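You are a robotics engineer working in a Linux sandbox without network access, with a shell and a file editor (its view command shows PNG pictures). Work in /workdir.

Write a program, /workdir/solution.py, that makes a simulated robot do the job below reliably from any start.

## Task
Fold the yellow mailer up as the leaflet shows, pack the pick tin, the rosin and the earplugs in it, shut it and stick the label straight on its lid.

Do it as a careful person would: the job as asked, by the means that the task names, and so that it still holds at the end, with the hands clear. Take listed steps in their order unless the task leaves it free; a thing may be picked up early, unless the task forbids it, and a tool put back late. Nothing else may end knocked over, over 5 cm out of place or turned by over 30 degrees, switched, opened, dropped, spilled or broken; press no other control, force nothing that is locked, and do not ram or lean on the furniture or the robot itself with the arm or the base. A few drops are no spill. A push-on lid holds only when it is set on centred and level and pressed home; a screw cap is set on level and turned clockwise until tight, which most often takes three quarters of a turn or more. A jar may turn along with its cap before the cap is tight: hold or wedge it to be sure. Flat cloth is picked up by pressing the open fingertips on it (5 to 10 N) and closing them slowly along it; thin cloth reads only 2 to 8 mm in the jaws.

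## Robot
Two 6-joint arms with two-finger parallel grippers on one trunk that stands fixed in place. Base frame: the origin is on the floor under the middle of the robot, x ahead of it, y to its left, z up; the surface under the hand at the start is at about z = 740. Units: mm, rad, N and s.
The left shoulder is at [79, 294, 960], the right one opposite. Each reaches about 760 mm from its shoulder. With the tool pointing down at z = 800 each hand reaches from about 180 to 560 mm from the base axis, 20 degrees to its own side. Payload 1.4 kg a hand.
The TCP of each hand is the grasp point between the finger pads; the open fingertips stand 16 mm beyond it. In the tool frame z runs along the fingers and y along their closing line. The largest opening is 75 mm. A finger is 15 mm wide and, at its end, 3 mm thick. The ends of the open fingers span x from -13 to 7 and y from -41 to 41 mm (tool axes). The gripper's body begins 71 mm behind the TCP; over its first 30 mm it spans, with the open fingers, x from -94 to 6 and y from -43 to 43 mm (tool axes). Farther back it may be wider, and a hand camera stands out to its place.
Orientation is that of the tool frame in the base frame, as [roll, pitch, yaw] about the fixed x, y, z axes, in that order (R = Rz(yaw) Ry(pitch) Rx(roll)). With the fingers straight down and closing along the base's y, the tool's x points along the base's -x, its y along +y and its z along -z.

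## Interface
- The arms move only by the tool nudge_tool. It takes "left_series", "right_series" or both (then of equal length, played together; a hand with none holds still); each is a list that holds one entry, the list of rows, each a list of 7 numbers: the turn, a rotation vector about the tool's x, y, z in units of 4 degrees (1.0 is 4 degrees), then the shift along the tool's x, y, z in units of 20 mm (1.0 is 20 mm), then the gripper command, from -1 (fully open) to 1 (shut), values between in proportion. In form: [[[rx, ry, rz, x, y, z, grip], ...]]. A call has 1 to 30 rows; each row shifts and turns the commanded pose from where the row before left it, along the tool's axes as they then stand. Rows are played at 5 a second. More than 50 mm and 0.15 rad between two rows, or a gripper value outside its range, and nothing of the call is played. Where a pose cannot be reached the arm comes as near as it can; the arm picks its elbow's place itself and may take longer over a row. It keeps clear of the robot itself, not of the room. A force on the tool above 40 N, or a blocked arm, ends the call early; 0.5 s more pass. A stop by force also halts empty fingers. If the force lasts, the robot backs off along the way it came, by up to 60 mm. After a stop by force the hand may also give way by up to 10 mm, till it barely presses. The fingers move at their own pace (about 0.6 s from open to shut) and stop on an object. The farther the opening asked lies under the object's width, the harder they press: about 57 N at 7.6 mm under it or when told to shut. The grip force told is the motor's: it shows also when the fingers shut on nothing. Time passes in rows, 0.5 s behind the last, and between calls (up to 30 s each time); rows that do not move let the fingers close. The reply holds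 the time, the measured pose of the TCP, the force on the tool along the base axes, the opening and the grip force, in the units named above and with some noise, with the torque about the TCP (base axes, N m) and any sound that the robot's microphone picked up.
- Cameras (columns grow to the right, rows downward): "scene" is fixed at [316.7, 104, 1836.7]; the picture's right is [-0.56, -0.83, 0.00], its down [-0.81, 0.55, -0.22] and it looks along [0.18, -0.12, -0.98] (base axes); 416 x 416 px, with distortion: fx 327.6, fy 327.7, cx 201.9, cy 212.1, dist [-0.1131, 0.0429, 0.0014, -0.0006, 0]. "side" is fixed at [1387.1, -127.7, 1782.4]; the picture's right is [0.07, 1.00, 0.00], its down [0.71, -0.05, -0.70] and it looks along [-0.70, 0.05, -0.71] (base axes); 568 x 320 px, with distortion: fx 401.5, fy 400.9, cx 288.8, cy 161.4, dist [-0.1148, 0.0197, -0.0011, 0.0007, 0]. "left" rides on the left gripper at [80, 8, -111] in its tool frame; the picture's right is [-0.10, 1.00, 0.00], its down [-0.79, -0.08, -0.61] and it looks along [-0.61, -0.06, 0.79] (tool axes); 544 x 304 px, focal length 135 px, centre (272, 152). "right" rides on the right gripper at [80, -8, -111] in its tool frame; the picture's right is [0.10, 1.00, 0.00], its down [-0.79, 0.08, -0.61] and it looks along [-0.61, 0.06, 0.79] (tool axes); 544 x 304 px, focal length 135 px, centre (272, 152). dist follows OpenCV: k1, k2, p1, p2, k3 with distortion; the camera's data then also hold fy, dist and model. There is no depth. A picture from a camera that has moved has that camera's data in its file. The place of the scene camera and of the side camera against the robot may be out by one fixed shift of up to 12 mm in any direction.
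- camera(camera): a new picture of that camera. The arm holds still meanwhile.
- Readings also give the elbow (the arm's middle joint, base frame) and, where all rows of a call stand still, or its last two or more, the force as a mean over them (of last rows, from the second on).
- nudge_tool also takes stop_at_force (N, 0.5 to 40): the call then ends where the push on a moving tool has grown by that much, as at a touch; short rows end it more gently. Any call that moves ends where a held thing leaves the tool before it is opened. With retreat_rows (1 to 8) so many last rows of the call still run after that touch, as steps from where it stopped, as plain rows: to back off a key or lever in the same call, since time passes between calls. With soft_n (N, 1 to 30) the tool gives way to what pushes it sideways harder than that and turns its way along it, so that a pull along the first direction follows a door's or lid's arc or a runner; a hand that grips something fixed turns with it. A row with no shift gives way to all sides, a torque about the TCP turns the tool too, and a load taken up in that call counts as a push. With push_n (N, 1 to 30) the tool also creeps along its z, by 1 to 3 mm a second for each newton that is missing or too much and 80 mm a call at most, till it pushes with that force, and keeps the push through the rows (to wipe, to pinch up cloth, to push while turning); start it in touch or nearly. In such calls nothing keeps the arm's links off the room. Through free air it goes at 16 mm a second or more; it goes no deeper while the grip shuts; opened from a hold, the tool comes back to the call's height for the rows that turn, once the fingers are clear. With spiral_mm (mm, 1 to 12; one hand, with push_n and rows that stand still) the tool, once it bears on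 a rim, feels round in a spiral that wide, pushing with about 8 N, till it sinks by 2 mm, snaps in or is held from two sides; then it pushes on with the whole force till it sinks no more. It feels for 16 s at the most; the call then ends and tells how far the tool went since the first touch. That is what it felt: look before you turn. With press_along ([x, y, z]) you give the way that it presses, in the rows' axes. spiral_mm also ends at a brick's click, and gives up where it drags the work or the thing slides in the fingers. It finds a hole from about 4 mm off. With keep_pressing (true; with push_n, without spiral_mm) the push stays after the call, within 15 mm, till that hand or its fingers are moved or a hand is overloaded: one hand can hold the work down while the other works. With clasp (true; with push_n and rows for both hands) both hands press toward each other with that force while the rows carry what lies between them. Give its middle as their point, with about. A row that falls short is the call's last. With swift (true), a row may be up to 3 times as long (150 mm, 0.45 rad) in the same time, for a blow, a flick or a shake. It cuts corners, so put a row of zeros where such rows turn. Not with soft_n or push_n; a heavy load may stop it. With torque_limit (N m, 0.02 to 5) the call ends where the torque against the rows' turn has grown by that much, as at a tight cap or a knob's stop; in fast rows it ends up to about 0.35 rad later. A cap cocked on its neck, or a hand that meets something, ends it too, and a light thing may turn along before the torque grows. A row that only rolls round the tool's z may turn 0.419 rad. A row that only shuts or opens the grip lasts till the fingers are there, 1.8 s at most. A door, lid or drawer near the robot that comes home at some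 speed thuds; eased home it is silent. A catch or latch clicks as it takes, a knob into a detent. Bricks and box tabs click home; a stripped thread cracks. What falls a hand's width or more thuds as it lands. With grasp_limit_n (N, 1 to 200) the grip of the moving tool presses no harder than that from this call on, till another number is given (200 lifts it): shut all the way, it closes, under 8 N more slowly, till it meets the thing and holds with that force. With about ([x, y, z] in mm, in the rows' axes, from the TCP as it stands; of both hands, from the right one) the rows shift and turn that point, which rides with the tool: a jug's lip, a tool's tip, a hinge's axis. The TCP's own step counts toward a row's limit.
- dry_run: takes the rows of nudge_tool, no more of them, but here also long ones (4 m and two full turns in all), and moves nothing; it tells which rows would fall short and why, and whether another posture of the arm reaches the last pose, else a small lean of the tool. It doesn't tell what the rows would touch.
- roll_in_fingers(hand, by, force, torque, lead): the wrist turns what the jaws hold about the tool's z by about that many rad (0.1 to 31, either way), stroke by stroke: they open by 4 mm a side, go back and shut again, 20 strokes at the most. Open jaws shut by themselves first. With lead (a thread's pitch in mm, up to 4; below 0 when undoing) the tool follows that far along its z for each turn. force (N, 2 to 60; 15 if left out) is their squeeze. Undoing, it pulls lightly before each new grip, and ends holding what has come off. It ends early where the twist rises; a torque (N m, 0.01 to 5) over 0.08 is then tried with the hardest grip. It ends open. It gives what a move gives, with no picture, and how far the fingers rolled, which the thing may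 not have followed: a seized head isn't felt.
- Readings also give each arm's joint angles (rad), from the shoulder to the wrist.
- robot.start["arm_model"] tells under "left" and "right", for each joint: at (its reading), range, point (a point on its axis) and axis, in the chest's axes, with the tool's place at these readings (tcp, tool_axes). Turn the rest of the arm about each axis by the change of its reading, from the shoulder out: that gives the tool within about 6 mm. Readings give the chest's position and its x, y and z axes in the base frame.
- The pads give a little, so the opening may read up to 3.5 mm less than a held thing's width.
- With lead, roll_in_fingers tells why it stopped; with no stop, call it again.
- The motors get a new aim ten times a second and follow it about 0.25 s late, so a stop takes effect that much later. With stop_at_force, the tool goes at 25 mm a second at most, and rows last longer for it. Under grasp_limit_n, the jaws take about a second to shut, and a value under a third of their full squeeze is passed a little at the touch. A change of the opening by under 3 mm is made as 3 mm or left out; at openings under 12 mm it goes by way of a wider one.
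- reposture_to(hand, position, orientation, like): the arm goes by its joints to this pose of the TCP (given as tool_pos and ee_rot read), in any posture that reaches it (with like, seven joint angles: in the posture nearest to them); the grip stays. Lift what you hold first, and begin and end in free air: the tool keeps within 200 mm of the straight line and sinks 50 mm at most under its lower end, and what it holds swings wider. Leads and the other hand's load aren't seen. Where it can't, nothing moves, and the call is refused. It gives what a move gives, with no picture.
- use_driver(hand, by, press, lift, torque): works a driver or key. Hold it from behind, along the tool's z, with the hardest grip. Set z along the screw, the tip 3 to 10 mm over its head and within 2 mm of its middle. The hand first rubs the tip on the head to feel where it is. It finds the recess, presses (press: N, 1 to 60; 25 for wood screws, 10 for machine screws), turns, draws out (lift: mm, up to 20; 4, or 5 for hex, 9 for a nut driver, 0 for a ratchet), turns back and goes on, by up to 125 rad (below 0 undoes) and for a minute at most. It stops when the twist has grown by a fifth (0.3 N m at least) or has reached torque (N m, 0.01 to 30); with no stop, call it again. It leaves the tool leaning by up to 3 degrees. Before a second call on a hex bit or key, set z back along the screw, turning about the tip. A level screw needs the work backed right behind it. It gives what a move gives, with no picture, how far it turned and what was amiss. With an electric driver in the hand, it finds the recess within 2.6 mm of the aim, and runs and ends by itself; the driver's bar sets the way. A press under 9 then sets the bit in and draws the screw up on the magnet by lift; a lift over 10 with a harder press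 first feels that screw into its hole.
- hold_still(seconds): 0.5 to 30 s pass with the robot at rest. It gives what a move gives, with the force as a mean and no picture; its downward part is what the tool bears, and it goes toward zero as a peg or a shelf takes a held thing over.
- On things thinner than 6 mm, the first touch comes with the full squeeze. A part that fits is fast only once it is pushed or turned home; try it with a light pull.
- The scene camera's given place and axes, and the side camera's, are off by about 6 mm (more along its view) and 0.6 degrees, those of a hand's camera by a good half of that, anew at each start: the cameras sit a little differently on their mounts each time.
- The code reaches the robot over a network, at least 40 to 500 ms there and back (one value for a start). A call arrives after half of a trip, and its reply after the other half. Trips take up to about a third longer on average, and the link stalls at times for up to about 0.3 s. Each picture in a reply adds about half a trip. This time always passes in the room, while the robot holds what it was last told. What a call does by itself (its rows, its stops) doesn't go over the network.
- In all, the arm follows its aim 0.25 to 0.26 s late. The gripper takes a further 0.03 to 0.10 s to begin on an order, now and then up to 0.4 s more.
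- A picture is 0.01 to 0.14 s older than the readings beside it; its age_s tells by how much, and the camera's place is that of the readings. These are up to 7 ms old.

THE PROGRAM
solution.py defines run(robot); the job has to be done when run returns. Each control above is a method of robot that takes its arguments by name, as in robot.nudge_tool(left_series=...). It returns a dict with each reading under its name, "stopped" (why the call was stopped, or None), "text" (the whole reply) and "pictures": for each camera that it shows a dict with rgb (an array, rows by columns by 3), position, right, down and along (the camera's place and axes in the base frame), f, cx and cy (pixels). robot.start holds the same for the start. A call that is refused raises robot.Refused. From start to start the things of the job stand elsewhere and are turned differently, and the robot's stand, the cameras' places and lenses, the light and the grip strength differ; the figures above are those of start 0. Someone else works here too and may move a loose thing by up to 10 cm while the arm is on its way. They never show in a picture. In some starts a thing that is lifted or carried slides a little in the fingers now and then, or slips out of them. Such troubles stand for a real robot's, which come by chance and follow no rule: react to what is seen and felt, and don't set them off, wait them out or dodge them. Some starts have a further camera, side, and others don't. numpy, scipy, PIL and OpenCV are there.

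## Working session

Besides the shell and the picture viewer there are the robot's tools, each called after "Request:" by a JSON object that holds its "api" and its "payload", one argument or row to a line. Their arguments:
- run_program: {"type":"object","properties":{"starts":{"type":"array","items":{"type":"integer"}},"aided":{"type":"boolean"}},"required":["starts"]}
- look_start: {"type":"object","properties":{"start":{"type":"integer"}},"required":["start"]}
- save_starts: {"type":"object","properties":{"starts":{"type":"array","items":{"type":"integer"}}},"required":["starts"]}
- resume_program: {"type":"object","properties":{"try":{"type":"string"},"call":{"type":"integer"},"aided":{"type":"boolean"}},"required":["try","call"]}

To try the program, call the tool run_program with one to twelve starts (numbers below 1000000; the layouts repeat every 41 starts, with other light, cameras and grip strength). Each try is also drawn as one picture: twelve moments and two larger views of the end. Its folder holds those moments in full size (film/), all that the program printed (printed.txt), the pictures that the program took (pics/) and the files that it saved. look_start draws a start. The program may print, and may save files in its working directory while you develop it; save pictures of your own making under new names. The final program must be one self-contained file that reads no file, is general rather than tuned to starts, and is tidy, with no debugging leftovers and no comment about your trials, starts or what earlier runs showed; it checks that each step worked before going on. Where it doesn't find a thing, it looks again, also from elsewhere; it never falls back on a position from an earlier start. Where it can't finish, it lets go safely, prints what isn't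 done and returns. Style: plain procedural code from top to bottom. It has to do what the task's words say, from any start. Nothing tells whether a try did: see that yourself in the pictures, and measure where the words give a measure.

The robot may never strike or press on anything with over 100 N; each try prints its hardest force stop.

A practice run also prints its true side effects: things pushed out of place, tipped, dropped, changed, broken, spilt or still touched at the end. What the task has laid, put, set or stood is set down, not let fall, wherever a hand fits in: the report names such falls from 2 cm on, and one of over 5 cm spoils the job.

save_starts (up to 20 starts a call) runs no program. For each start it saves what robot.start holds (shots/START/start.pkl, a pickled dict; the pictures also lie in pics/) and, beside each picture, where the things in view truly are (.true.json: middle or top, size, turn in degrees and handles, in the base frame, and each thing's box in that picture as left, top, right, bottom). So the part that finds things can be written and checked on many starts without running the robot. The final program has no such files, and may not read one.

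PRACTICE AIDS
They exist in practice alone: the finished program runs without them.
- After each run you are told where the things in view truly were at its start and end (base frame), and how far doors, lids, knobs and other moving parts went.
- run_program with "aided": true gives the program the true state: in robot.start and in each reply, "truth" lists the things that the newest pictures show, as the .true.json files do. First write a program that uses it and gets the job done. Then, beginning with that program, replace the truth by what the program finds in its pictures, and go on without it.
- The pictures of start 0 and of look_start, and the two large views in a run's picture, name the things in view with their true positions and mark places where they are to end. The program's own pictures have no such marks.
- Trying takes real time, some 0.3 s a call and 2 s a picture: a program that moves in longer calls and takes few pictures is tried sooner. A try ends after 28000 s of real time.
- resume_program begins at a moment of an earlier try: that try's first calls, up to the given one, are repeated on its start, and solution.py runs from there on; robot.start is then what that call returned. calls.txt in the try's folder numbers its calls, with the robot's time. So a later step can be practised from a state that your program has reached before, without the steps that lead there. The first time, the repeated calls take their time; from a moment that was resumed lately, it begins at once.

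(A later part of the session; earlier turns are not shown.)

```bash
cd /workdir; wc -l src/*.py *.py
```

```text
  304 src/10_motion.py
  282 src/20_vision.py
  123 src/25_paths.py
   54 src/30_survey.py
  165 src/40_fold.py
   31 cal1.py
   40 cal2.py
   16 cal3.py
   16 cam.py
   12 chk.py
  100 dev.py
  172 devlib.py
   22 fake.py
   35 fit0.py
  115 geo.py
   13 hv.py
   38 kin.py
   27 lag.py
    9 lib.py
   17 mont.py
   16 ov.py
   26 reach.py
   15 show.py
   13 sim.py
    4 solution.py
   19 t.py
   10 top.py
    7 truth.py
 1701 total
```

```bash
cd /workdir; cat src/10_motion.py
```

```text
"""Fold the mailer, pack it, shut it and label it.

Lengths are in mm, forces in N, angles of poses and creases in degrees.
"""
import itertools
import re
from collections import namedtuple
from types import SimpleNamespace

import cv2
import numpy as np
from scipy.ndimage import map_coordinates
from scipy.sparse.csgraph import dijkstra
from scipy.spatial.distance import cdist
from scipy.spatial.transform import Rotation

HANDS = ('left', 'right')
SIDE = {'left': 1, 'right': -1}
OTHER = {'left': 'right', 'right': 'left'}
TABLE = 740.0
UP = np.array([0.0, 0.0, 1.0])

S = SimpleNamespace()  # the robot and all that is known so far


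class GiveUp(Exception):
    """A step of the job cannot be done."""


# ---------------------------------------------------------------- geometry

def turn(axis, rad):
    x, y, z = axis
    k = np.array([[0, -z, y], [z, 0, -x], [-y, x, 0]])
    return np.eye(3) + np.sin(rad) * k + (1 - np.cos(rad)) * k @ k


def rot_x(deg):
    return turn((1, 0, 0), np.radians(deg))


def rot_y(deg):
    return turn((0, 1, 0), np.radians(deg))


def rot_z(deg):
    return turn((0, 0, 1), np.radians(deg))


def from_vector(vector):
    size = np.linalg.norm(vector)
    return turn(vector / size, size) if size > 1e-12 else np.eye(3)


def to_vector(rot):
    return Rotation.from_matrix(rot).as_rotvec()


def vec(*values):
    return np.array(values, float)


def unit(vector):
    return vector / np.linalg.norm(vector, axis=-1, keepdims=True).clip(1e-9)


def cos(deg):
    return np.cos(np.radians(deg))


def sin(deg):
    return np.sin(np.radians(deg))


def wrap(deg, period=360):
    return (deg + period / 2) % period - period / 2


def tool(yaw=0, tilt=0, roll=0, spin=0):
    """Tool pointing down, its fingers tilted ahead and rolled to the left, all turned by yaw."""
    return rot_z(yaw) @ rot_x(roll) @ rot_y(-tilt) @ np.diag([-1.0, 1, -1]) @ rot_z(spin)


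# ---------------------------------------------------------------- arms

JOINTS = [0, 1, 3, 4, 5, 6]                         # the readings that belong to real joints
STIFFNESS = vec(80, 80, 80, 10, 10, 10)             # N m / rad
STICTION = vec(4.5, 14, 11, 7, 7.5, 7) / 1000       # rad by which a joint trails its aim
TIP = vec(0, 0, 14)                                 # end of the shut fingers in the tool frame
OPEN, SHUT = 75, 0

Way = namedtuple('Way', 'point rot force tip jaws', defaults=((0, 0, 0), TIP, None))


def read_arm(hand):
    model = S.reading['arm_model'][hand]
    chest = np.array(S.reading['chest position'])
    return SimpleNamespace(
        at=np.array(model['at'])[JOINTS], limits=np.array(model['range'])[JOINTS],
        points=np.array(model['point'])[JOINTS] + chest, axes=unit(np.array(model['axis'])[JOINTS]),
        tcp=np.array(model['tcp']) + chest, rot=Rotation.from_matrix(np.array(model['tool_axes']).T).as_matrix(),
        offset=np.zeros(6), mount=np.zeros(6), opening=OPEN, load=[])


def forward(hand, q):
    """Place, orientation and Jacobian of the TCP."""
    arm = S.arm[hand]
    rot, shift, points, axes = np.eye(3), np.zeros(3), [], []
    for point, axis, angle in zip(arm.points, arm.axes, q - arm.at):
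        points.append(rot @ point + shift)
        axes.append(rot @ axis)
        rot = rot @ turn(axis, angle)
        shift = points[-1] - rot @ point
    tcp = rot @ arm.tcp + shift
    return tcp, rot @ arm.rot, np.vstack([np.cross(axes, tcp - points).T, np.transpose(axes)])


def inverse(hand, tcp, rot, near):
    """Joint angles for a pose, or None where it is out of reach."""
    arm = S.arm[hand]
    low, high = (arm.limits + arm.offset[:, None] + [0.03, -0.03]).T
    weight = vec(1, 1, 1, 200, 200, 200)
    for q in (near, vec(0.5, 0.7, 1.4, 0.7, 1.57, 1.2), vec(0.5, 0.7, 1.4, 0.7, 1.57, -1.2)):
        for _ in range(40):
            here, facing, jacobian = forward(hand, q)
            miss = np.r_[tcp - here, to_vector(rot @ facing.T)] * weight
            if np.linalg.norm(miss) < 0.05:
                return q
            jacobian = jacobian * weight[:, None]
            change = np.linalg.solve(jacobian.T @ jacobian + 25 * np.eye(6), jacobian.T @ miss)
            q = np.clip(q + change * min(1, 0.4 / np.abs(change).max()), low, high)
    return None


def joints_for(hand, way, near=None):
    near = S.arm[hand].goal if near is None else near
    return inverse(hand, way.point - way.rot @ way.tip, way.rot, near)


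def read_joints(hand):
    return np.array(S.reading[hand + '_joint angles'])[JOINTS]


def read_pose(hand):
    return (np.array(S.reading[hand + '_tool_pos']),
            Rotation.from_euler('xyz', S.reading[hand + '_ee_rot']).as_matrix())


def where(hand, tip=TIP):
    """Where a point of the tool really is, and how the tool is turned."""
    tcp, rot, _ = forward(hand, read_joints(hand) + S.arm[hand].offset)
    return Way(tcp + rot @ tip, rot, tip=tip)


def felt(hand):
    return np.array(S.reading.get(hand + '_mean force', S.reading[hand + '_contact_force']))


def opening(hand):
    return S.reading[hand + '_opening']


def take_over(hand):
    """Plan on from where the arm has come to rest."""
    arm = S.arm[hand]
    arm.aim, arm.goal = read_pose(hand), read_joints(hand) + arm.offset
    arm.force, arm.drift = np.zeros(3), np.zeros(6)


def motor_aim(hand, motors):
    arm = S.arm[hand]
    return *forward(hand, np.clip(motors, *(arm.limits + [0.005, -0.005]).T))[:2], arm.opening


def aim_for(hand, q, force, tip):
    """The pose to command so that the soft arm rests at q while its tip pushes with this force."""
    arm = S.arm[hand]
    arm.drift = np.clip(arm.drift + (q - arm.goal) / 0.004, -1, 1)
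    arm.goal, arm.force = q, force
    _, rot, jacobian = forward(hand, q)
    torque = (jacobian[:3].T @ force + jacobian[3:].T @ np.cross(rot @ tip, force)) / 1000
    motors = q - arm.offset + torque / STIFFNESS + arm.drift * STICTION
    return motor_aim(hand, motors)


def plan(hand, ways, step):
    """Aims that lead the tip along straight lines through these ways."""
    arm, aims = S.arm[hand], []
    for way in ways:
        arm.opening = arm.opening if way.jaws is None else way.jaws
        tcp, rot, _ = forward(hand, arm.goal)
        point, force, swing = tcp + rot @ way.tip, arm.force, to_vector(rot.T @ way.rot)
        rows = np.linalg.norm([way.point - point, swing, way.force - force], axis=1) / (step, 0.1, 4)
        rows = max(1, int(np.ceil(rows.max() - 0.02)))
        for share in np.arange(1, rows + 1) / rows:
            between = Way(point + share * (way.point - point), rot @ from_vector(share * swing), tip=way.tip)
            q = joints_for(hand, between)
            if q is None or np.abs(q - arm.goal).max() > 0.7:
                take_over(hand)
                raise GiveUp(f'the {hand} hand cannot reach {np.round(between.point)}')
            aims.append(aim_for(hand, q, force + share * (way.force - force), way.tip))
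    return aims


def in_steps(hand, aims):
    """These aims, with more in between where a row cannot go that far."""
    steps, (start, facing) = [], S.arm[hand].aim
    for tcp, rot, jaws in aims:
        swing = to_vector(facing.T @ rot)
        parts = int(max(np.linalg.norm(tcp - start) / 49, np.linalg.norm(swing) / 0.147)) + 1
        steps += [(start + share * (tcp - start), facing @ from_vector(share * swing), jaws)
                  for share in np.arange(1, parts + 1) / parts]
        start, facing = tcp, rot
    return steps


def row_to(hand, tcp, rot, jaws):
    (start, facing), S.arm[hand].aim = S.arm[hand].aim, (tcp, rot)
    return [*(np.degrees(to_vector(facing.T @ rot)) / 4).tolist(), *(facing.T @ (tcp - start) / 20).tolist(),
            float(1 - 2 * jaws / OPEN)]


def play(aims, rest=0, **options):
    """Play the aims of one or both hands; tells whether they were played to their end.
    Any stop takes the aims of both hands away, so that a hand that holds something down gets its own back."""
    moving, done = list(aims), True
    while any(aims.values()) or rest:
        aims = {hand: in_steps(hand, aims[hand]) for hand in aims}
        count, rest = max(map(len, aims.values())) + rest, 0
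        for hand, steps in aims.items():
            steps += (steps[-1:] or [(*S.arm[hand].aim, S.arm[hand].opening)]) * (count - len(steps))
        S.reading = S.robot.nudge_tool(**options, **{hand + '_series': [[row_to(hand, *aim) for aim in steps[:30]]]
                                                     for hand, steps in aims.items()})
        S.clicks += S.reading['text'].count('click')
        stop = S.reading['stopped']
        lost = re.search(r'row (\d+).*held thing left', stop or '')
        aims = {hand: steps[int(lost[1]) - 1 if lost else 30:] for hand, steps in aims.items()}
        if stop:
            for hand in HANDS:
                aims.setdefault(hand, [(*S.arm[hand].aim, S.arm[hand].opening)] * done)
                S.arm[hand].aim = read_pose(hand)
        if not lost and (stop or 'out of reach' in S.reading['text']):
            for hand in moving if done else HANDS:
                take_over(hand)
            aims, options, done = {hand: aims[hand] for hand in aims if done and hand not in moving}, {}, False
    return done


def move(hand, *ways, step=30, rest=0, jaws=None, **options):
    """Lead the tip along straight lines, by step mm a row."""
    if jaws is not None:
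        S.arm[hand].opening = jaws
    return play({hand: plan(hand, ways, step)}, rest, **options)


def plan_swing(hand, ways):
    """Aims that turn all joints evenly from way to way."""
    arm, aims = S.arm[hand], []
    for way in ways:
        start, end = arm.goal, joints_for(hand, way)
        if end is None:
            take_over(hand)
            raise GiveUp(f'the {hand} hand cannot reach {np.round(way.point)}')
        rows = int(np.linalg.norm((end - start) * vec(1.3, 1, 1, 1, 1, 1)) / 0.12) + 1
        aims += [aim_for(hand, start + (end - start) * row / rows, np.zeros(3), TIP) for row in range(1, rows + 1)]
    return aims


def swing(hand, *ways, rest=0, jaws=None):
    """Go through free air."""
    if jaws is not None:
        S.arm[hand].opening = jaws
    return play({hand: plan_swing(hand, ways)}, rest)


def settle(hand, within=1.5):
    """Take up what the joints' friction has left of the last move."""
    arm = S.arm[hand]
    for _ in range(3):
        miss = arm.goal - arm.offset - read_joints(hand)
        if np.linalg.norm(forward(hand, arm.goal)[0] - where(hand, np.zeros(3)).point) < within:
            return
        off = np.abs(miss) > 0.002
        onward = arm.drift * miss > 0
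        drift = np.where(onward, arm.drift + miss / STICTION, 0.9 * np.sign(miss))
        arm.drift = np.where(off, drift, 0).clip(-2.5, 2.5)
        play({hand: [motor_aim(hand, arm.goal - arm.offset + arm.drift * STICTION)]}, rest=1)


def set_jaws(hand, width, rest=3, **options):
    S.arm[hand].opening = width
    return play({hand: []}, rest, **options)


def wait(seconds):
    S.reading = S.robot.hold_still(seconds=seconds)


def begin(robot):
    S.robot, S.reading = robot, robot.start
    S.arm = {hand: read_arm(hand) for hand in HANDS}
    S.things, S.clicks = {'stand': STAND}, 0
    for hand in HANDS:
        take_over(hand)
```

```bash
cd /workdir; cat src/20_vision.py src/25_paths.py
```

```text
# ---------------------------------------------------------------- the mailer
# Its frame: origin on the table under the middle of the bottom, x toward the lid, y to the left.

CARD = 3.0
DEPTH, WIDTH, HEIGHT = 59.0, 103.4, 74.0    # from the middle to the bottom's creases; height of a wall
LID = 115.6                                 # from the lid's crease to that of the tuck flap

Panel = namedtuple('Panel', 'parent crease outward outline')


def cut_blank():
    """The panels of the flat blank, each after the one that it hangs on."""
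    def mirrored(half):
        return half + [(x, -y) for x, y in reversed(half)]

    panels = {
        'bottom': Panel(None, None, None, mirrored([(-DEPTH, WIDTH), (DEPTH, WIDTH)])),
        'front': Panel('bottom', (-DEPTH, 0), (-1, 0), mirrored([(-132.5, 11), (-132.5, 100), (-DEPTH, 100)])),
        'back': Panel('bottom', (DEPTH, 0), (1, 0), mirrored([(DEPTH, 100), (132.7, 100)])),
        'lid': Panel('back', (132.7, 0), (1, 0), mirrored([(132.7, 92), (248.3, 92)])),
        'tuck': Panel('lid', (248.3, 0), (1, 0), mirrored([(248.3, 87), (296, 87), (310, 81), (315, 68)]))}
    ear = [(62, 100), (62, 151), (66, 155), (115, 155), (128.5, 131), (131, 100)]
    wing = [(137, 92), (139.5, 108), (149, 125), (165, 142), (184, 156), (219, 156), (241, 92)]
    for hand, side in SIDE.items():
        for name, parent, outline in (
                ('front ear', 'front', [(-x, y) for x, y in ear]), ('back ear', 'back', ear), ('wing', 'lid', wing),
                ('outer', 'bottom', [(-60, WIDTH), (-60, 177.4), (60, 177.4), (60, WIDTH)]),
                ('rim', hand + ' outer', [(-58, 177.4), (-58, 184.1), (58, 184.1), (58, 177.4)]),
                ('inner', hand + ' rim', [(-56, 184.1), (-53.5, 257), (53.5, 257), (56, 184.1)])):
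            outline = [(x, side * y) for x, y in outline]
            panels[f'{hand} {name}'] = Panel(parent, (0, outline[0][1]), (0, side), outline)
    return panels


PANELS = cut_blank()
CREASES = list(PANELS)[1:]


def flat_mailer(x, y, yaw):
    return {'x': x, 'y': y, 'yaw': yaw, **dict.fromkeys(CREASES, 0.0)}


def unfold(mailer):
    """For each panel, the turn and shift that take its place in the blank to its place in the room."""
    frames = {'bottom': (rot_z(mailer['yaw']), vec(mailer['x'], mailer['y'], TABLE + CARD / 2))}
    for name in CREASES:
        panel = PANELS[name]
        rot, shift = frames[panel.parent]
        bend = turn((panel.outward[1], -panel.outward[0], 0), np.radians(mailer[name]))
        pivot = vec(*panel.crease, 0)
        frames[name] = rot @ bend, shift + rot @ (pivot - bend @ pivot)
    return frames


def on_panel(name, x, y, z=0, mailer=None):
    """The place in the room of a point of the blank; z is its height over the card's middle."""
    rot, shift = unfold(mailer or S.mailer)[name]
    return shift + rot @ (x, y, z)


def edge_samples():
    """Points along the panels' edges: panel number, place in the blank, direction out of the panel."""
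    numbers, points, normals = [], [], []
    for number, panel in enumerate(PANELS.values()):
        corners = np.array(panel.outline, float)
        for start, end in zip(corners, np.roll(corners, -1, axis=0)):
            length = np.linalg.norm(end - start)
            normal = vec(end[1] - start[1], start[0] - end[0]) / length
            normal *= np.sign(normal @ (start - corners.mean(axis=0)))
            count = int(length / 6) if length > 12 and abs(start[0] + 132.5) + abs(length - 22) > 1 else 0
            for share in (np.arange(count) + 0.5) / max(count, 1):
                numbers.append(number)
                points.append([*(start + share * (end - start)), 0])
                normals.append([*normal, 0])
    return np.array(numbers), np.array(points), np.array(normals)


EDGE_PANEL, EDGE_POINT, EDGE_NORMAL = edge_samples()


def placed(mailer, numbers, points):
    rots, shifts = map(np.array, zip(*unfold(mailer).values()))
    return np.einsum('nij,nj->ni', rots[numbers], points) + shifts[numbers]


def card_hits(mailer, origin, targets):
    """For rays from origin through the targets, the share of the way at which each panel is met."""
    hits = np.full((len(PANELS), len(targets)), np.inf)
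    for number, (name, (rot, shift)) in enumerate(unfold(mailer).items()):
        start, way = (origin - shift) @ rot, (targets - origin) @ rot
        share = -start[2] / np.where(np.abs(way[:, 2]) < 1e-9, 1e-9, way[:, 2])
        corners = np.array(PANELS[name].outline, float)
        sides = np.roll(corners, -1, axis=0) - corners
        offsets = (start[:2] + share[:, None] * way[:, :2])[:, None] - corners
        cross = sides[:, 0] * offsets[..., 1] - sides[:, 1] * offsets[..., 0]
        inside = ((cross >= 0).all(axis=1) | (cross <= 0).all(axis=1)) & (share > 0)
        hits[number, inside] = share[inside]
    return hits


# ---------------------------------------------------------------- pictures

def develop(camera, picture):
    """A picture with its camera's data and with maps of brightness and of yellow."""
    view = SimpleNamespace(camera=camera, rgb=picture['rgb'].astype(np.float32), lens=picture.get('dist'),
                           focus=vec(picture['f'], picture.get('fy', picture['f'])),
                           centre=vec(picture['cx'], picture['cy']))
    axes = np.array([picture['right'], picture['down'], picture['along']]).T
    view.place, view.axes = np.array(picture['position']), Rotation.from_matrix(axes).as_matrix()
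    red, green, blue = np.moveaxis(view.rgb, 2, 0)
    view.bright, view.chroma = (red + green) / 2, (red + green) / 2 - blue
    view.yellow = (view.chroma > 0.5 * view.bright + 5) & (green > 0.6 * red) & (green < 1.1 * red)
    if camera in HANDS:
        tcp, rot = read_pose(camera)
        view.joints, view.seat = read_joints(camera), (rot.T @ (view.place - tcp), rot.T @ view.axes)
        view.place, view.axes = camera_pose(view, S.arm[camera].offset, S.arm[camera].mount)
    return view


def camera_pose(view, offset, mount):
    tcp, rot, _ = forward(view.camera, view.joints + offset)
    return tcp + rot @ (view.seat[0] + mount[:3]), rot @ from_vector(mount[3:]) @ view.seat[1]


def snap(camera):
    return develop(camera, S.robot.camera(camera=camera)['pictures'][camera])


def project(view, points, pose=None):
    place, axes = pose or (view.place, view.axes)
    local = (points - place) @ axes
    flat = local[..., :2] / np.maximum(local[..., 2:], 1e-3)
    if view.lens is not None:
        square = np.minimum((flat ** 2).sum(axis=-1, keepdims=True), 1.5)
        flat = flat * (1 + view.lens[0] * square + view.lens[1] * square ** 2)
    return (flat * view.focus + view.centre).clip(-5000, 5000)


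def sample(image, pixels):
    return map_coordinates(image, [pixels[..., 1], pixels[..., 0]], output=np.float32, order=1, cval=np.nan)


def least_squares(residual, start, spread, scale, rounds=4):
    """Robust fit of parameters that are known to lie near zero by about spread; also gives their doubt."""
    values = start
    for _ in range(rounds):
        miss = residual(values)
        slope = np.array([residual(values + step) - miss for step in np.diag(spread * 1e-3)]).T * 1e3
        weight = 1 / (1 + (miss / scale) ** 2) / scale ** 2
        normal = slope.T @ (slope * weight[:, None]) + np.eye(len(values))
        values = values - spread * np.linalg.solve(normal, slope.T @ (weight * miss) + values / spread)
    return values, spread * np.sqrt(np.diag(np.linalg.inv(normal)))


def outline_in(view, mailer, pose=None):
    """The mailer's visible edge points: their numbers, places in the blank, pixels, outward directions
    in the picture, and whether more card lies behind them."""
    place, axes = pose or (view.place, view.axes)
    middle = placed(mailer, EDGE_PANEL, EDGE_POINT)
    out, up = (placed(mailer, EDGE_PANEL, EDGE_POINT + way) - middle for way in (EDGE_NORMAL, UP))
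    along = np.cross(out, up)
    across = unit(np.cross(along, middle - place))
    across *= np.sign((across * out).sum(axis=1))[:, None]
    lift = np.sign(((place - middle) * up).sum(axis=1))[:, None] * CARD / 2
    points = middle + up * lift
    pixels = project(view, points, pose)
    tangent = unit(project(view, points + along, pose) - pixels)
    normal = project(view, points + across, pose) - pixels
    normal = unit(normal - tangent * (normal * tangent).sum(axis=1)[:, None])
    distance = np.linalg.norm(points - place, axis=1)
    hidden = (card_hits(mailer, place, points) < 1 - 6 / distance).any(axis=0)
    beyond = card_hits(mailer, place, points + across * (2 + distance[:, None] / 100)).min(axis=0)
    height, width = view.bright.shape
    keep = (~hidden & (np.abs(beyond - 1) * distance > 8) & ((points - place) @ axes[:, 2] > 20)
            & (pixels > 3).all(axis=1) & (pixels < (width - 4, height - 4)).all(axis=1))
    return EDGE_PANEL[keep], (EDGE_POINT + UP * lift)[keep], pixels[keep], normal[keep], np.isfinite(beyond[keep])


def match_outline(view, mailer, reach, pose=None):
    """Find the mailer's silhouette within reach pixels of where it is expected."""
    numbers, points, pixels, normals, backed = outline_in(view, mailer, pose)
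    steps = np.arange(-reach - 2, reach + 3.1, 0.5)
    lines = pixels[:, None] + normals[:, None] * steps[:, None]
    chroma, bright = sample(view.chroma, lines), sample(view.bright, lines)
    yellow = sample(view.yellow, lines) > 0.5
    border = yellow[:, :-10] & ~yellow[:, 10:] & (bright[:, 10:] > 0.4 * bright[:, :-10])
    fall = np.nan_to_num(chroma[:, 3:-7] - chroma[:, 5:-5]).clip(0)
    best = (fall * border / (1 + (steps[4:-6] / reach) ** 2)).argmax(axis=1)
    weight = fall ** 2 * (np.abs(np.arange(fall.shape[1]) - best[:, None]) <= 2)
    shift = (weight * steps[4:-6]).sum(axis=1) / (weight.sum(axis=1) + 1e-9)
    good = ~backed & ((fall * border).max(axis=1) > 8)
    return numbers[good], points[good], (pixels + normals * shift[:, None])[good], normals[good]


def fit_camera(view, mailer):
    """Where the camera must be for its picture to show this mailer; None if it does not."""
    def moved(change):
        return view.place + change[:3], from_vector(change[3:]) @ view.axes

    def residual(change):
        return ((project(view, points, moved(change)) - pixels) * normals).sum(axis=1)

    change = np.zeros(6)
    for reach in (20, 12, 7, 4, 2.5):
        numbers, points, pixels, normals = match_outline(view, mailer, reach, moved(change))
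        if len(points) < 50:
            return None
        points = placed(mailer, numbers, points)
        change, _ = least_squares(residual, change, vec(30, 30, 30, 0.1, 0.1, 0.1), reach / 4)
    return moved(change) if np.median(np.abs(residual(change))) < 0.6 else None


def top_view(view, image, height, step):
    """An image laid out on the plane at this height: rows along x from 0, columns along y from -700."""
    x, y = np.meshgrid(np.arange(0, 900, step), np.arange(-700, 700, step), indexing='ij')
    return sample(image, project(view, np.dstack([x, y, np.full(x.shape, height)])))


def find_blank(views):
    """The rough place of the flat blank, and how well it fits there."""
    step, half = 5, 72
    votes = sum(np.nan_to_num(top_view(view, np.where(view.yellow, 1, -1.0 * (view.bright > 60)), TABLE, step))
                for view in views)
    votes = cv2.copyMakeBorder(np.sign(votes).astype(np.float32), half, half, half, half, cv2.BORDER_CONSTANT)
    best = (-1, None)
    for yaw in range(-180, 180, 3):
        shape = np.zeros((2 * half + 1, 2 * half + 1), np.float32)
        for panel in PANELS.values():
            corners = (np.array(panel.outline) @ rot_z(yaw)[:2, :2].T)[:, ::-1] / step + half
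            cv2.fillPoly(shape, [np.round(corners).astype(np.int32)], 1)
        pattern = 2 * shape - cv2.dilate(shape, np.ones((11, 11)))
        _, score, _, (column, row) = cv2.minMaxLoc(cv2.matchTemplate(votes, pattern, cv2.TM_CCORR))
        if score / np.abs(pattern).sum() > best[0]:
            best = score / np.abs(pattern).sum(), flat_mailer(row * step, column * step - 700, yaw)
    return best


def fit_arms(views, mailer):
    """Find the joints' zero errors and the cameras' seats from views of the flat blank.
    Gives the blank's place and the share of the views that agree."""
    def residual(values):
        shift, misses = vec(*values[24:26], 0), []
        for view, (place, axes) in seen:
            own = values[:12] if view.camera == 'left' else values[12:24]
            model, facing = camera_pose(view, own[:6], own[6:])
            place, axes = middle + shift + rot_z(values[26]) @ (place - middle), rot_z(values[26]) @ axes
            misses += [place - model + 170 * (axes - facing)[:, 2], 250 * to_vector(axes @ facing.T)]
        return np.concatenate(misses)

    middle = vec(mailer['x'], mailer['y'], 0)
    seen = [(view, pose) for view in views if (pose := fit_camera(view, mailer))]
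    if min(sum(view.camera == hand for view, _ in seen) for hand in HANDS) < 4:
        return mailer, 0
    own = [0.02, 0.015, 0.015, 0.03, 0.03, 0.03, 2, 2, 2, 0.007, 0.007, 0.007]
    values, spread = np.zeros(27), vec(*own, *own, 30, 30, 5)
    for scale in (20, 5, 1.5):
        values, _ = least_squares(residual, values, spread, scale, rounds=2)
    for hand, own in zip(HANDS, (values[:12], values[12:24])):
        S.arm[hand].goal = S.arm[hand].goal + own[:6] - S.arm[hand].offset
        S.arm[hand].offset, S.arm[hand].mount = own[:6], own[6:]
    agree = np.mean(np.abs(residual(values)).reshape(-1, 6).max(axis=1) < 6)
    return flat_mailer(*(vec(mailer['x'], mailer['y'], mailer['yaw']) + values[24:])), agree


def track(views, creases=(), reaches=(14, 8, 4, 2.5), mailer=None):
    """Fit the mailer's place and these creases to the views. Gives the fit and the doubt of each value."""
    def changed(values):
        return {**mailer, **{name: mailer[name] + value for name, value in zip(names, values)}}

    def residual(values):
        state = changed(values)
        return np.concatenate([((project(view, placed(state, numbers, points)) - pixels) * normals).sum(axis=1)
                               for view, (numbers, points, pixels, normals) in zip(views, matches)])

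    mailer, names = mailer or S.mailer, ['x', 'y', 'yaw', *creases]
    values, spread = np.zeros(len(names)), vec(8, 8, 3, *[6] * len(creases))
    for reach in reaches:
        matches = [match_outline(view, changed(values), reach) for view in views]
        values, doubt = least_squares(residual, values, spread, max(1, reach / 3), rounds=2)
    return changed(values), dict(zip(names, doubt))


# ---------------------------------------------------------------- ways through free air

FINGER = [(0, 2, 10, 6), (-8, 3, -2, 9), (-2, 5, -18, 9), (-20, 4, -14, 9), (-34, 6, -28, 10), (-6, 9, -38, 13),
          (-50, 9, -42, 12), (-28, 12, -52, 15), (-2, 13, -58, 14), (-68, 12, -56, 14), (-88, 13, -62, 13)]
RAIL = [(x, y, -82, 16) for x in (-82, -56, -32, -6) for y in (-37, -12, 12, 37)]
MOTORS = [(-44, 0, -112, 34), (-44, 0, -140, 34), (-44, 0, -168, 34)]
CAMERA = [(82, 0, -112, 22), (52, 0, -120, 12), (28, 0, -122, 12), (2, 0, -122, 14)]

Box = namedtuple('Box', 'middle yaw size')
STAND = Box(vec(0, 0, 825), 0, (320, 900, 50))


def arm_balls(hand):
    """Balls that fill an arm's shape: for each joint, the centres and radii of those that it carries."""
    arm = S.arm[hand]
    shoulder, elbow, wrist, hinge = arm.points[1:5]
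    knee = wrist + 0.97 * turn(arm.axes[3], 0.24) @ (elbow - wrist)
    fingers = [(x, side * (y + arm.opening / 2), z, radius) for x, y, z, radius in FINGER for side in (1, -1)]
    balls = np.array(fingers + RAIL + MOTORS + CAMERA + arm.load, float)
    return {1: (np.linspace(shoulder, elbow, 7), np.full(7, 44)), 2: (np.linspace(knee, wrist, 8), np.full(8, 38)),
            3: (np.array([hinge + 30 * arm.axes[4], (wrist + hinge) / 2]), np.full(2, 38)),
            5: (arm.tcp + balls[:, :3] @ arm.rot.T, balls[:, 3])}


def balls_at(hand, postures):
    """The balls' centres for each of these postures, and their radii."""
    arm, balls = S.arm[hand], arm_balls(hand)
    rot, shift, centres = np.eye(3)[None], np.zeros((1, 3)), []
    for joint, angles in enumerate((np.atleast_2d(postures) - arm.at).T):
        pivot = rot @ arm.points[joint] + shift
        rot = rot @ Rotation.from_rotvec(np.outer(angles, arm.axes[joint])).as_matrix()
        shift = pivot - rot @ arm.points[joint]
        if joint in balls:
            centres.append(balls[joint][0] @ rot.transpose(0, 2, 1) + shift[:, None])
    return np.concatenate(centres, axis=1), np.concatenate([radii for _, radii in balls.values()])


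def card_distance(points, mailer, skip=()):
    """How far the points are from the mailer; 80 stands for more."""
    distance = np.full(points.shape[:-1], 80.0)
    for name, (rot, shift) in unfold(mailer).items():
        local, corners = (points - shift) @ rot, np.array(PANELS[name].outline, float)
        near = np.linalg.norm(local - local.clip((*corners.min(axis=0), 0), (*corners.max(axis=0), 0)), axis=-1) < 80
        if name not in skip and near.any():
            sides, offsets = np.roll(corners, -1, axis=0) - corners, local[near][:, None, :2] - corners
            cross = sides[:, 0] * offsets[..., 1] - sides[:, 1] * offsets[..., 0]
            shares = ((offsets * sides).sum(axis=-1) / (sides ** 2).sum(axis=-1)).clip(0, 1)
            beside = np.linalg.norm(offsets - shares[..., None] * sides, axis=-1).min(axis=1)
            beside[(cross >= 0).all(axis=1) | (cross <= 0).all(axis=1)] = 0
            distance[near] = np.minimum(distance[near], np.hypot(beside, local[near][:, 2]) - CARD / 2)
    return distance


def box_distance(points, box):
    local = (points - box.middle) @ rot_z(box.yaw)
    return np.linalg.norm((np.abs(local) - np.array(box.size) / 2).clip(0), axis=-1)


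def room(hand, postures, skip=()):
    """For each posture, how far the arm keeps from all around it that is not named in skip."""
    centres, radii = balls_at(hand, postures)
    others, sizes = balls_at(OTHER[hand], S.arm[OTHER[hand]].goal)
    gaps = [(cdist(centres.reshape(-1, 3), others[0]) - sizes).min(axis=1).reshape(centres.shape[:2]),
            card_distance(centres, S.mailer, skip), centres[..., 2] - TABLE + 100 * ('table' in skip)]
    gaps += [box_distance(centres, box) for name, box in S.things.items() if name not in skip]
    return (np.min(gaps, axis=0) - radii).min(axis=1)


def stations(start, end, step):
    return np.linspace(start, end, int(np.linalg.norm((end - start) * vec(1.3, 1, 1, 1, 1, 1)) / step) + 2)


def route(hand, end):
    """The postures of a short way to the end that keeps clear of everything."""
    arm, chance = S.arm[hand], np.random.default_rng(1)
    ends = np.array([arm.goal, end])
    tight, places = room(hand, ends), balls_at(hand, ends)[0]

    def is_clear(postures, margin):
        away = np.linalg.norm(balls_at(hand, postures)[0][:, None] - places, axis=-1).mean(axis=-1)
        return room(hand, postures) > np.minimum(margin, (tight - 2 + away * margin / 150).min(axis=1))

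    if is_clear(stations(*ends, 0.04), 25).all():
        return [end]
    nodes = [*ends, joints_for(hand, home(hand))]
    for posture in ends:
        tcp, rot, _ = forward(hand, posture)
        for back, up, out in itertools.product((0, 50, 110), (0, 50, 120), (0, 100)):
            nodes.append(inverse(hand, tcp - back * rot[:, 2] + (0, SIDE[hand] * out, up), rot, posture))
    nodes = np.array([node for node in nodes if node is not None])
    for margin in (25, 18, 12, 6):
        blend = chance.random((80, 1))
        more = blend * chance.choice(nodes, 80) + (1 - blend) * chance.choice(nodes, 80) + chance.normal(0, 0.2, (80, 6))
        nodes = np.vstack([nodes, more.clip(*(arm.limits + arm.offset[:, None] + [0.03, -0.03]).T)])
        usable = np.vstack([ends, nodes[2:][is_clear(nodes[2:], margin)]])
        lengths = cdist(usable, usable) + 0.3
        for _ in range(150):
            before, path = dijkstra(lengths, indices=1, return_predecessors=True)[1], [0]
            while before[path[-1]] >= 0:
                path.append(before[path[-1]])
            if path[-1] != 1:
                break
            blocked = next(((a, b) for a, b in zip(path, path[1:])
                            if not is_clear(stations(usable[a], usable[b], 0.04), margin).all()), None)
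            if blocked is None:
                return usable[path[1:]]
            lengths[blocked] = lengths[blocked[::-1]] = 0
    raise GiveUp(f'the {hand} hand finds no free way')


def travel(hand, way, jaws=None, rest=0):
    """Go round all that is in the way; the jaws take their opening on the way."""
    arm, end = S.arm[hand], joints_for(hand, way)
    if end is None:
        raise GiveUp(f'the {hand} hand cannot reach {np.round(way.point)}')
    if jaws is not None:
        arm.opening = jaws
    aims = []
    for posture in route(hand, end):
        aims += aims[-1:] + [aim_for(hand, q, np.zeros(3), TIP) for q in stations(arm.goal, posture, 0.12)[1:]]
    return play({hand: aims}, rest)
```

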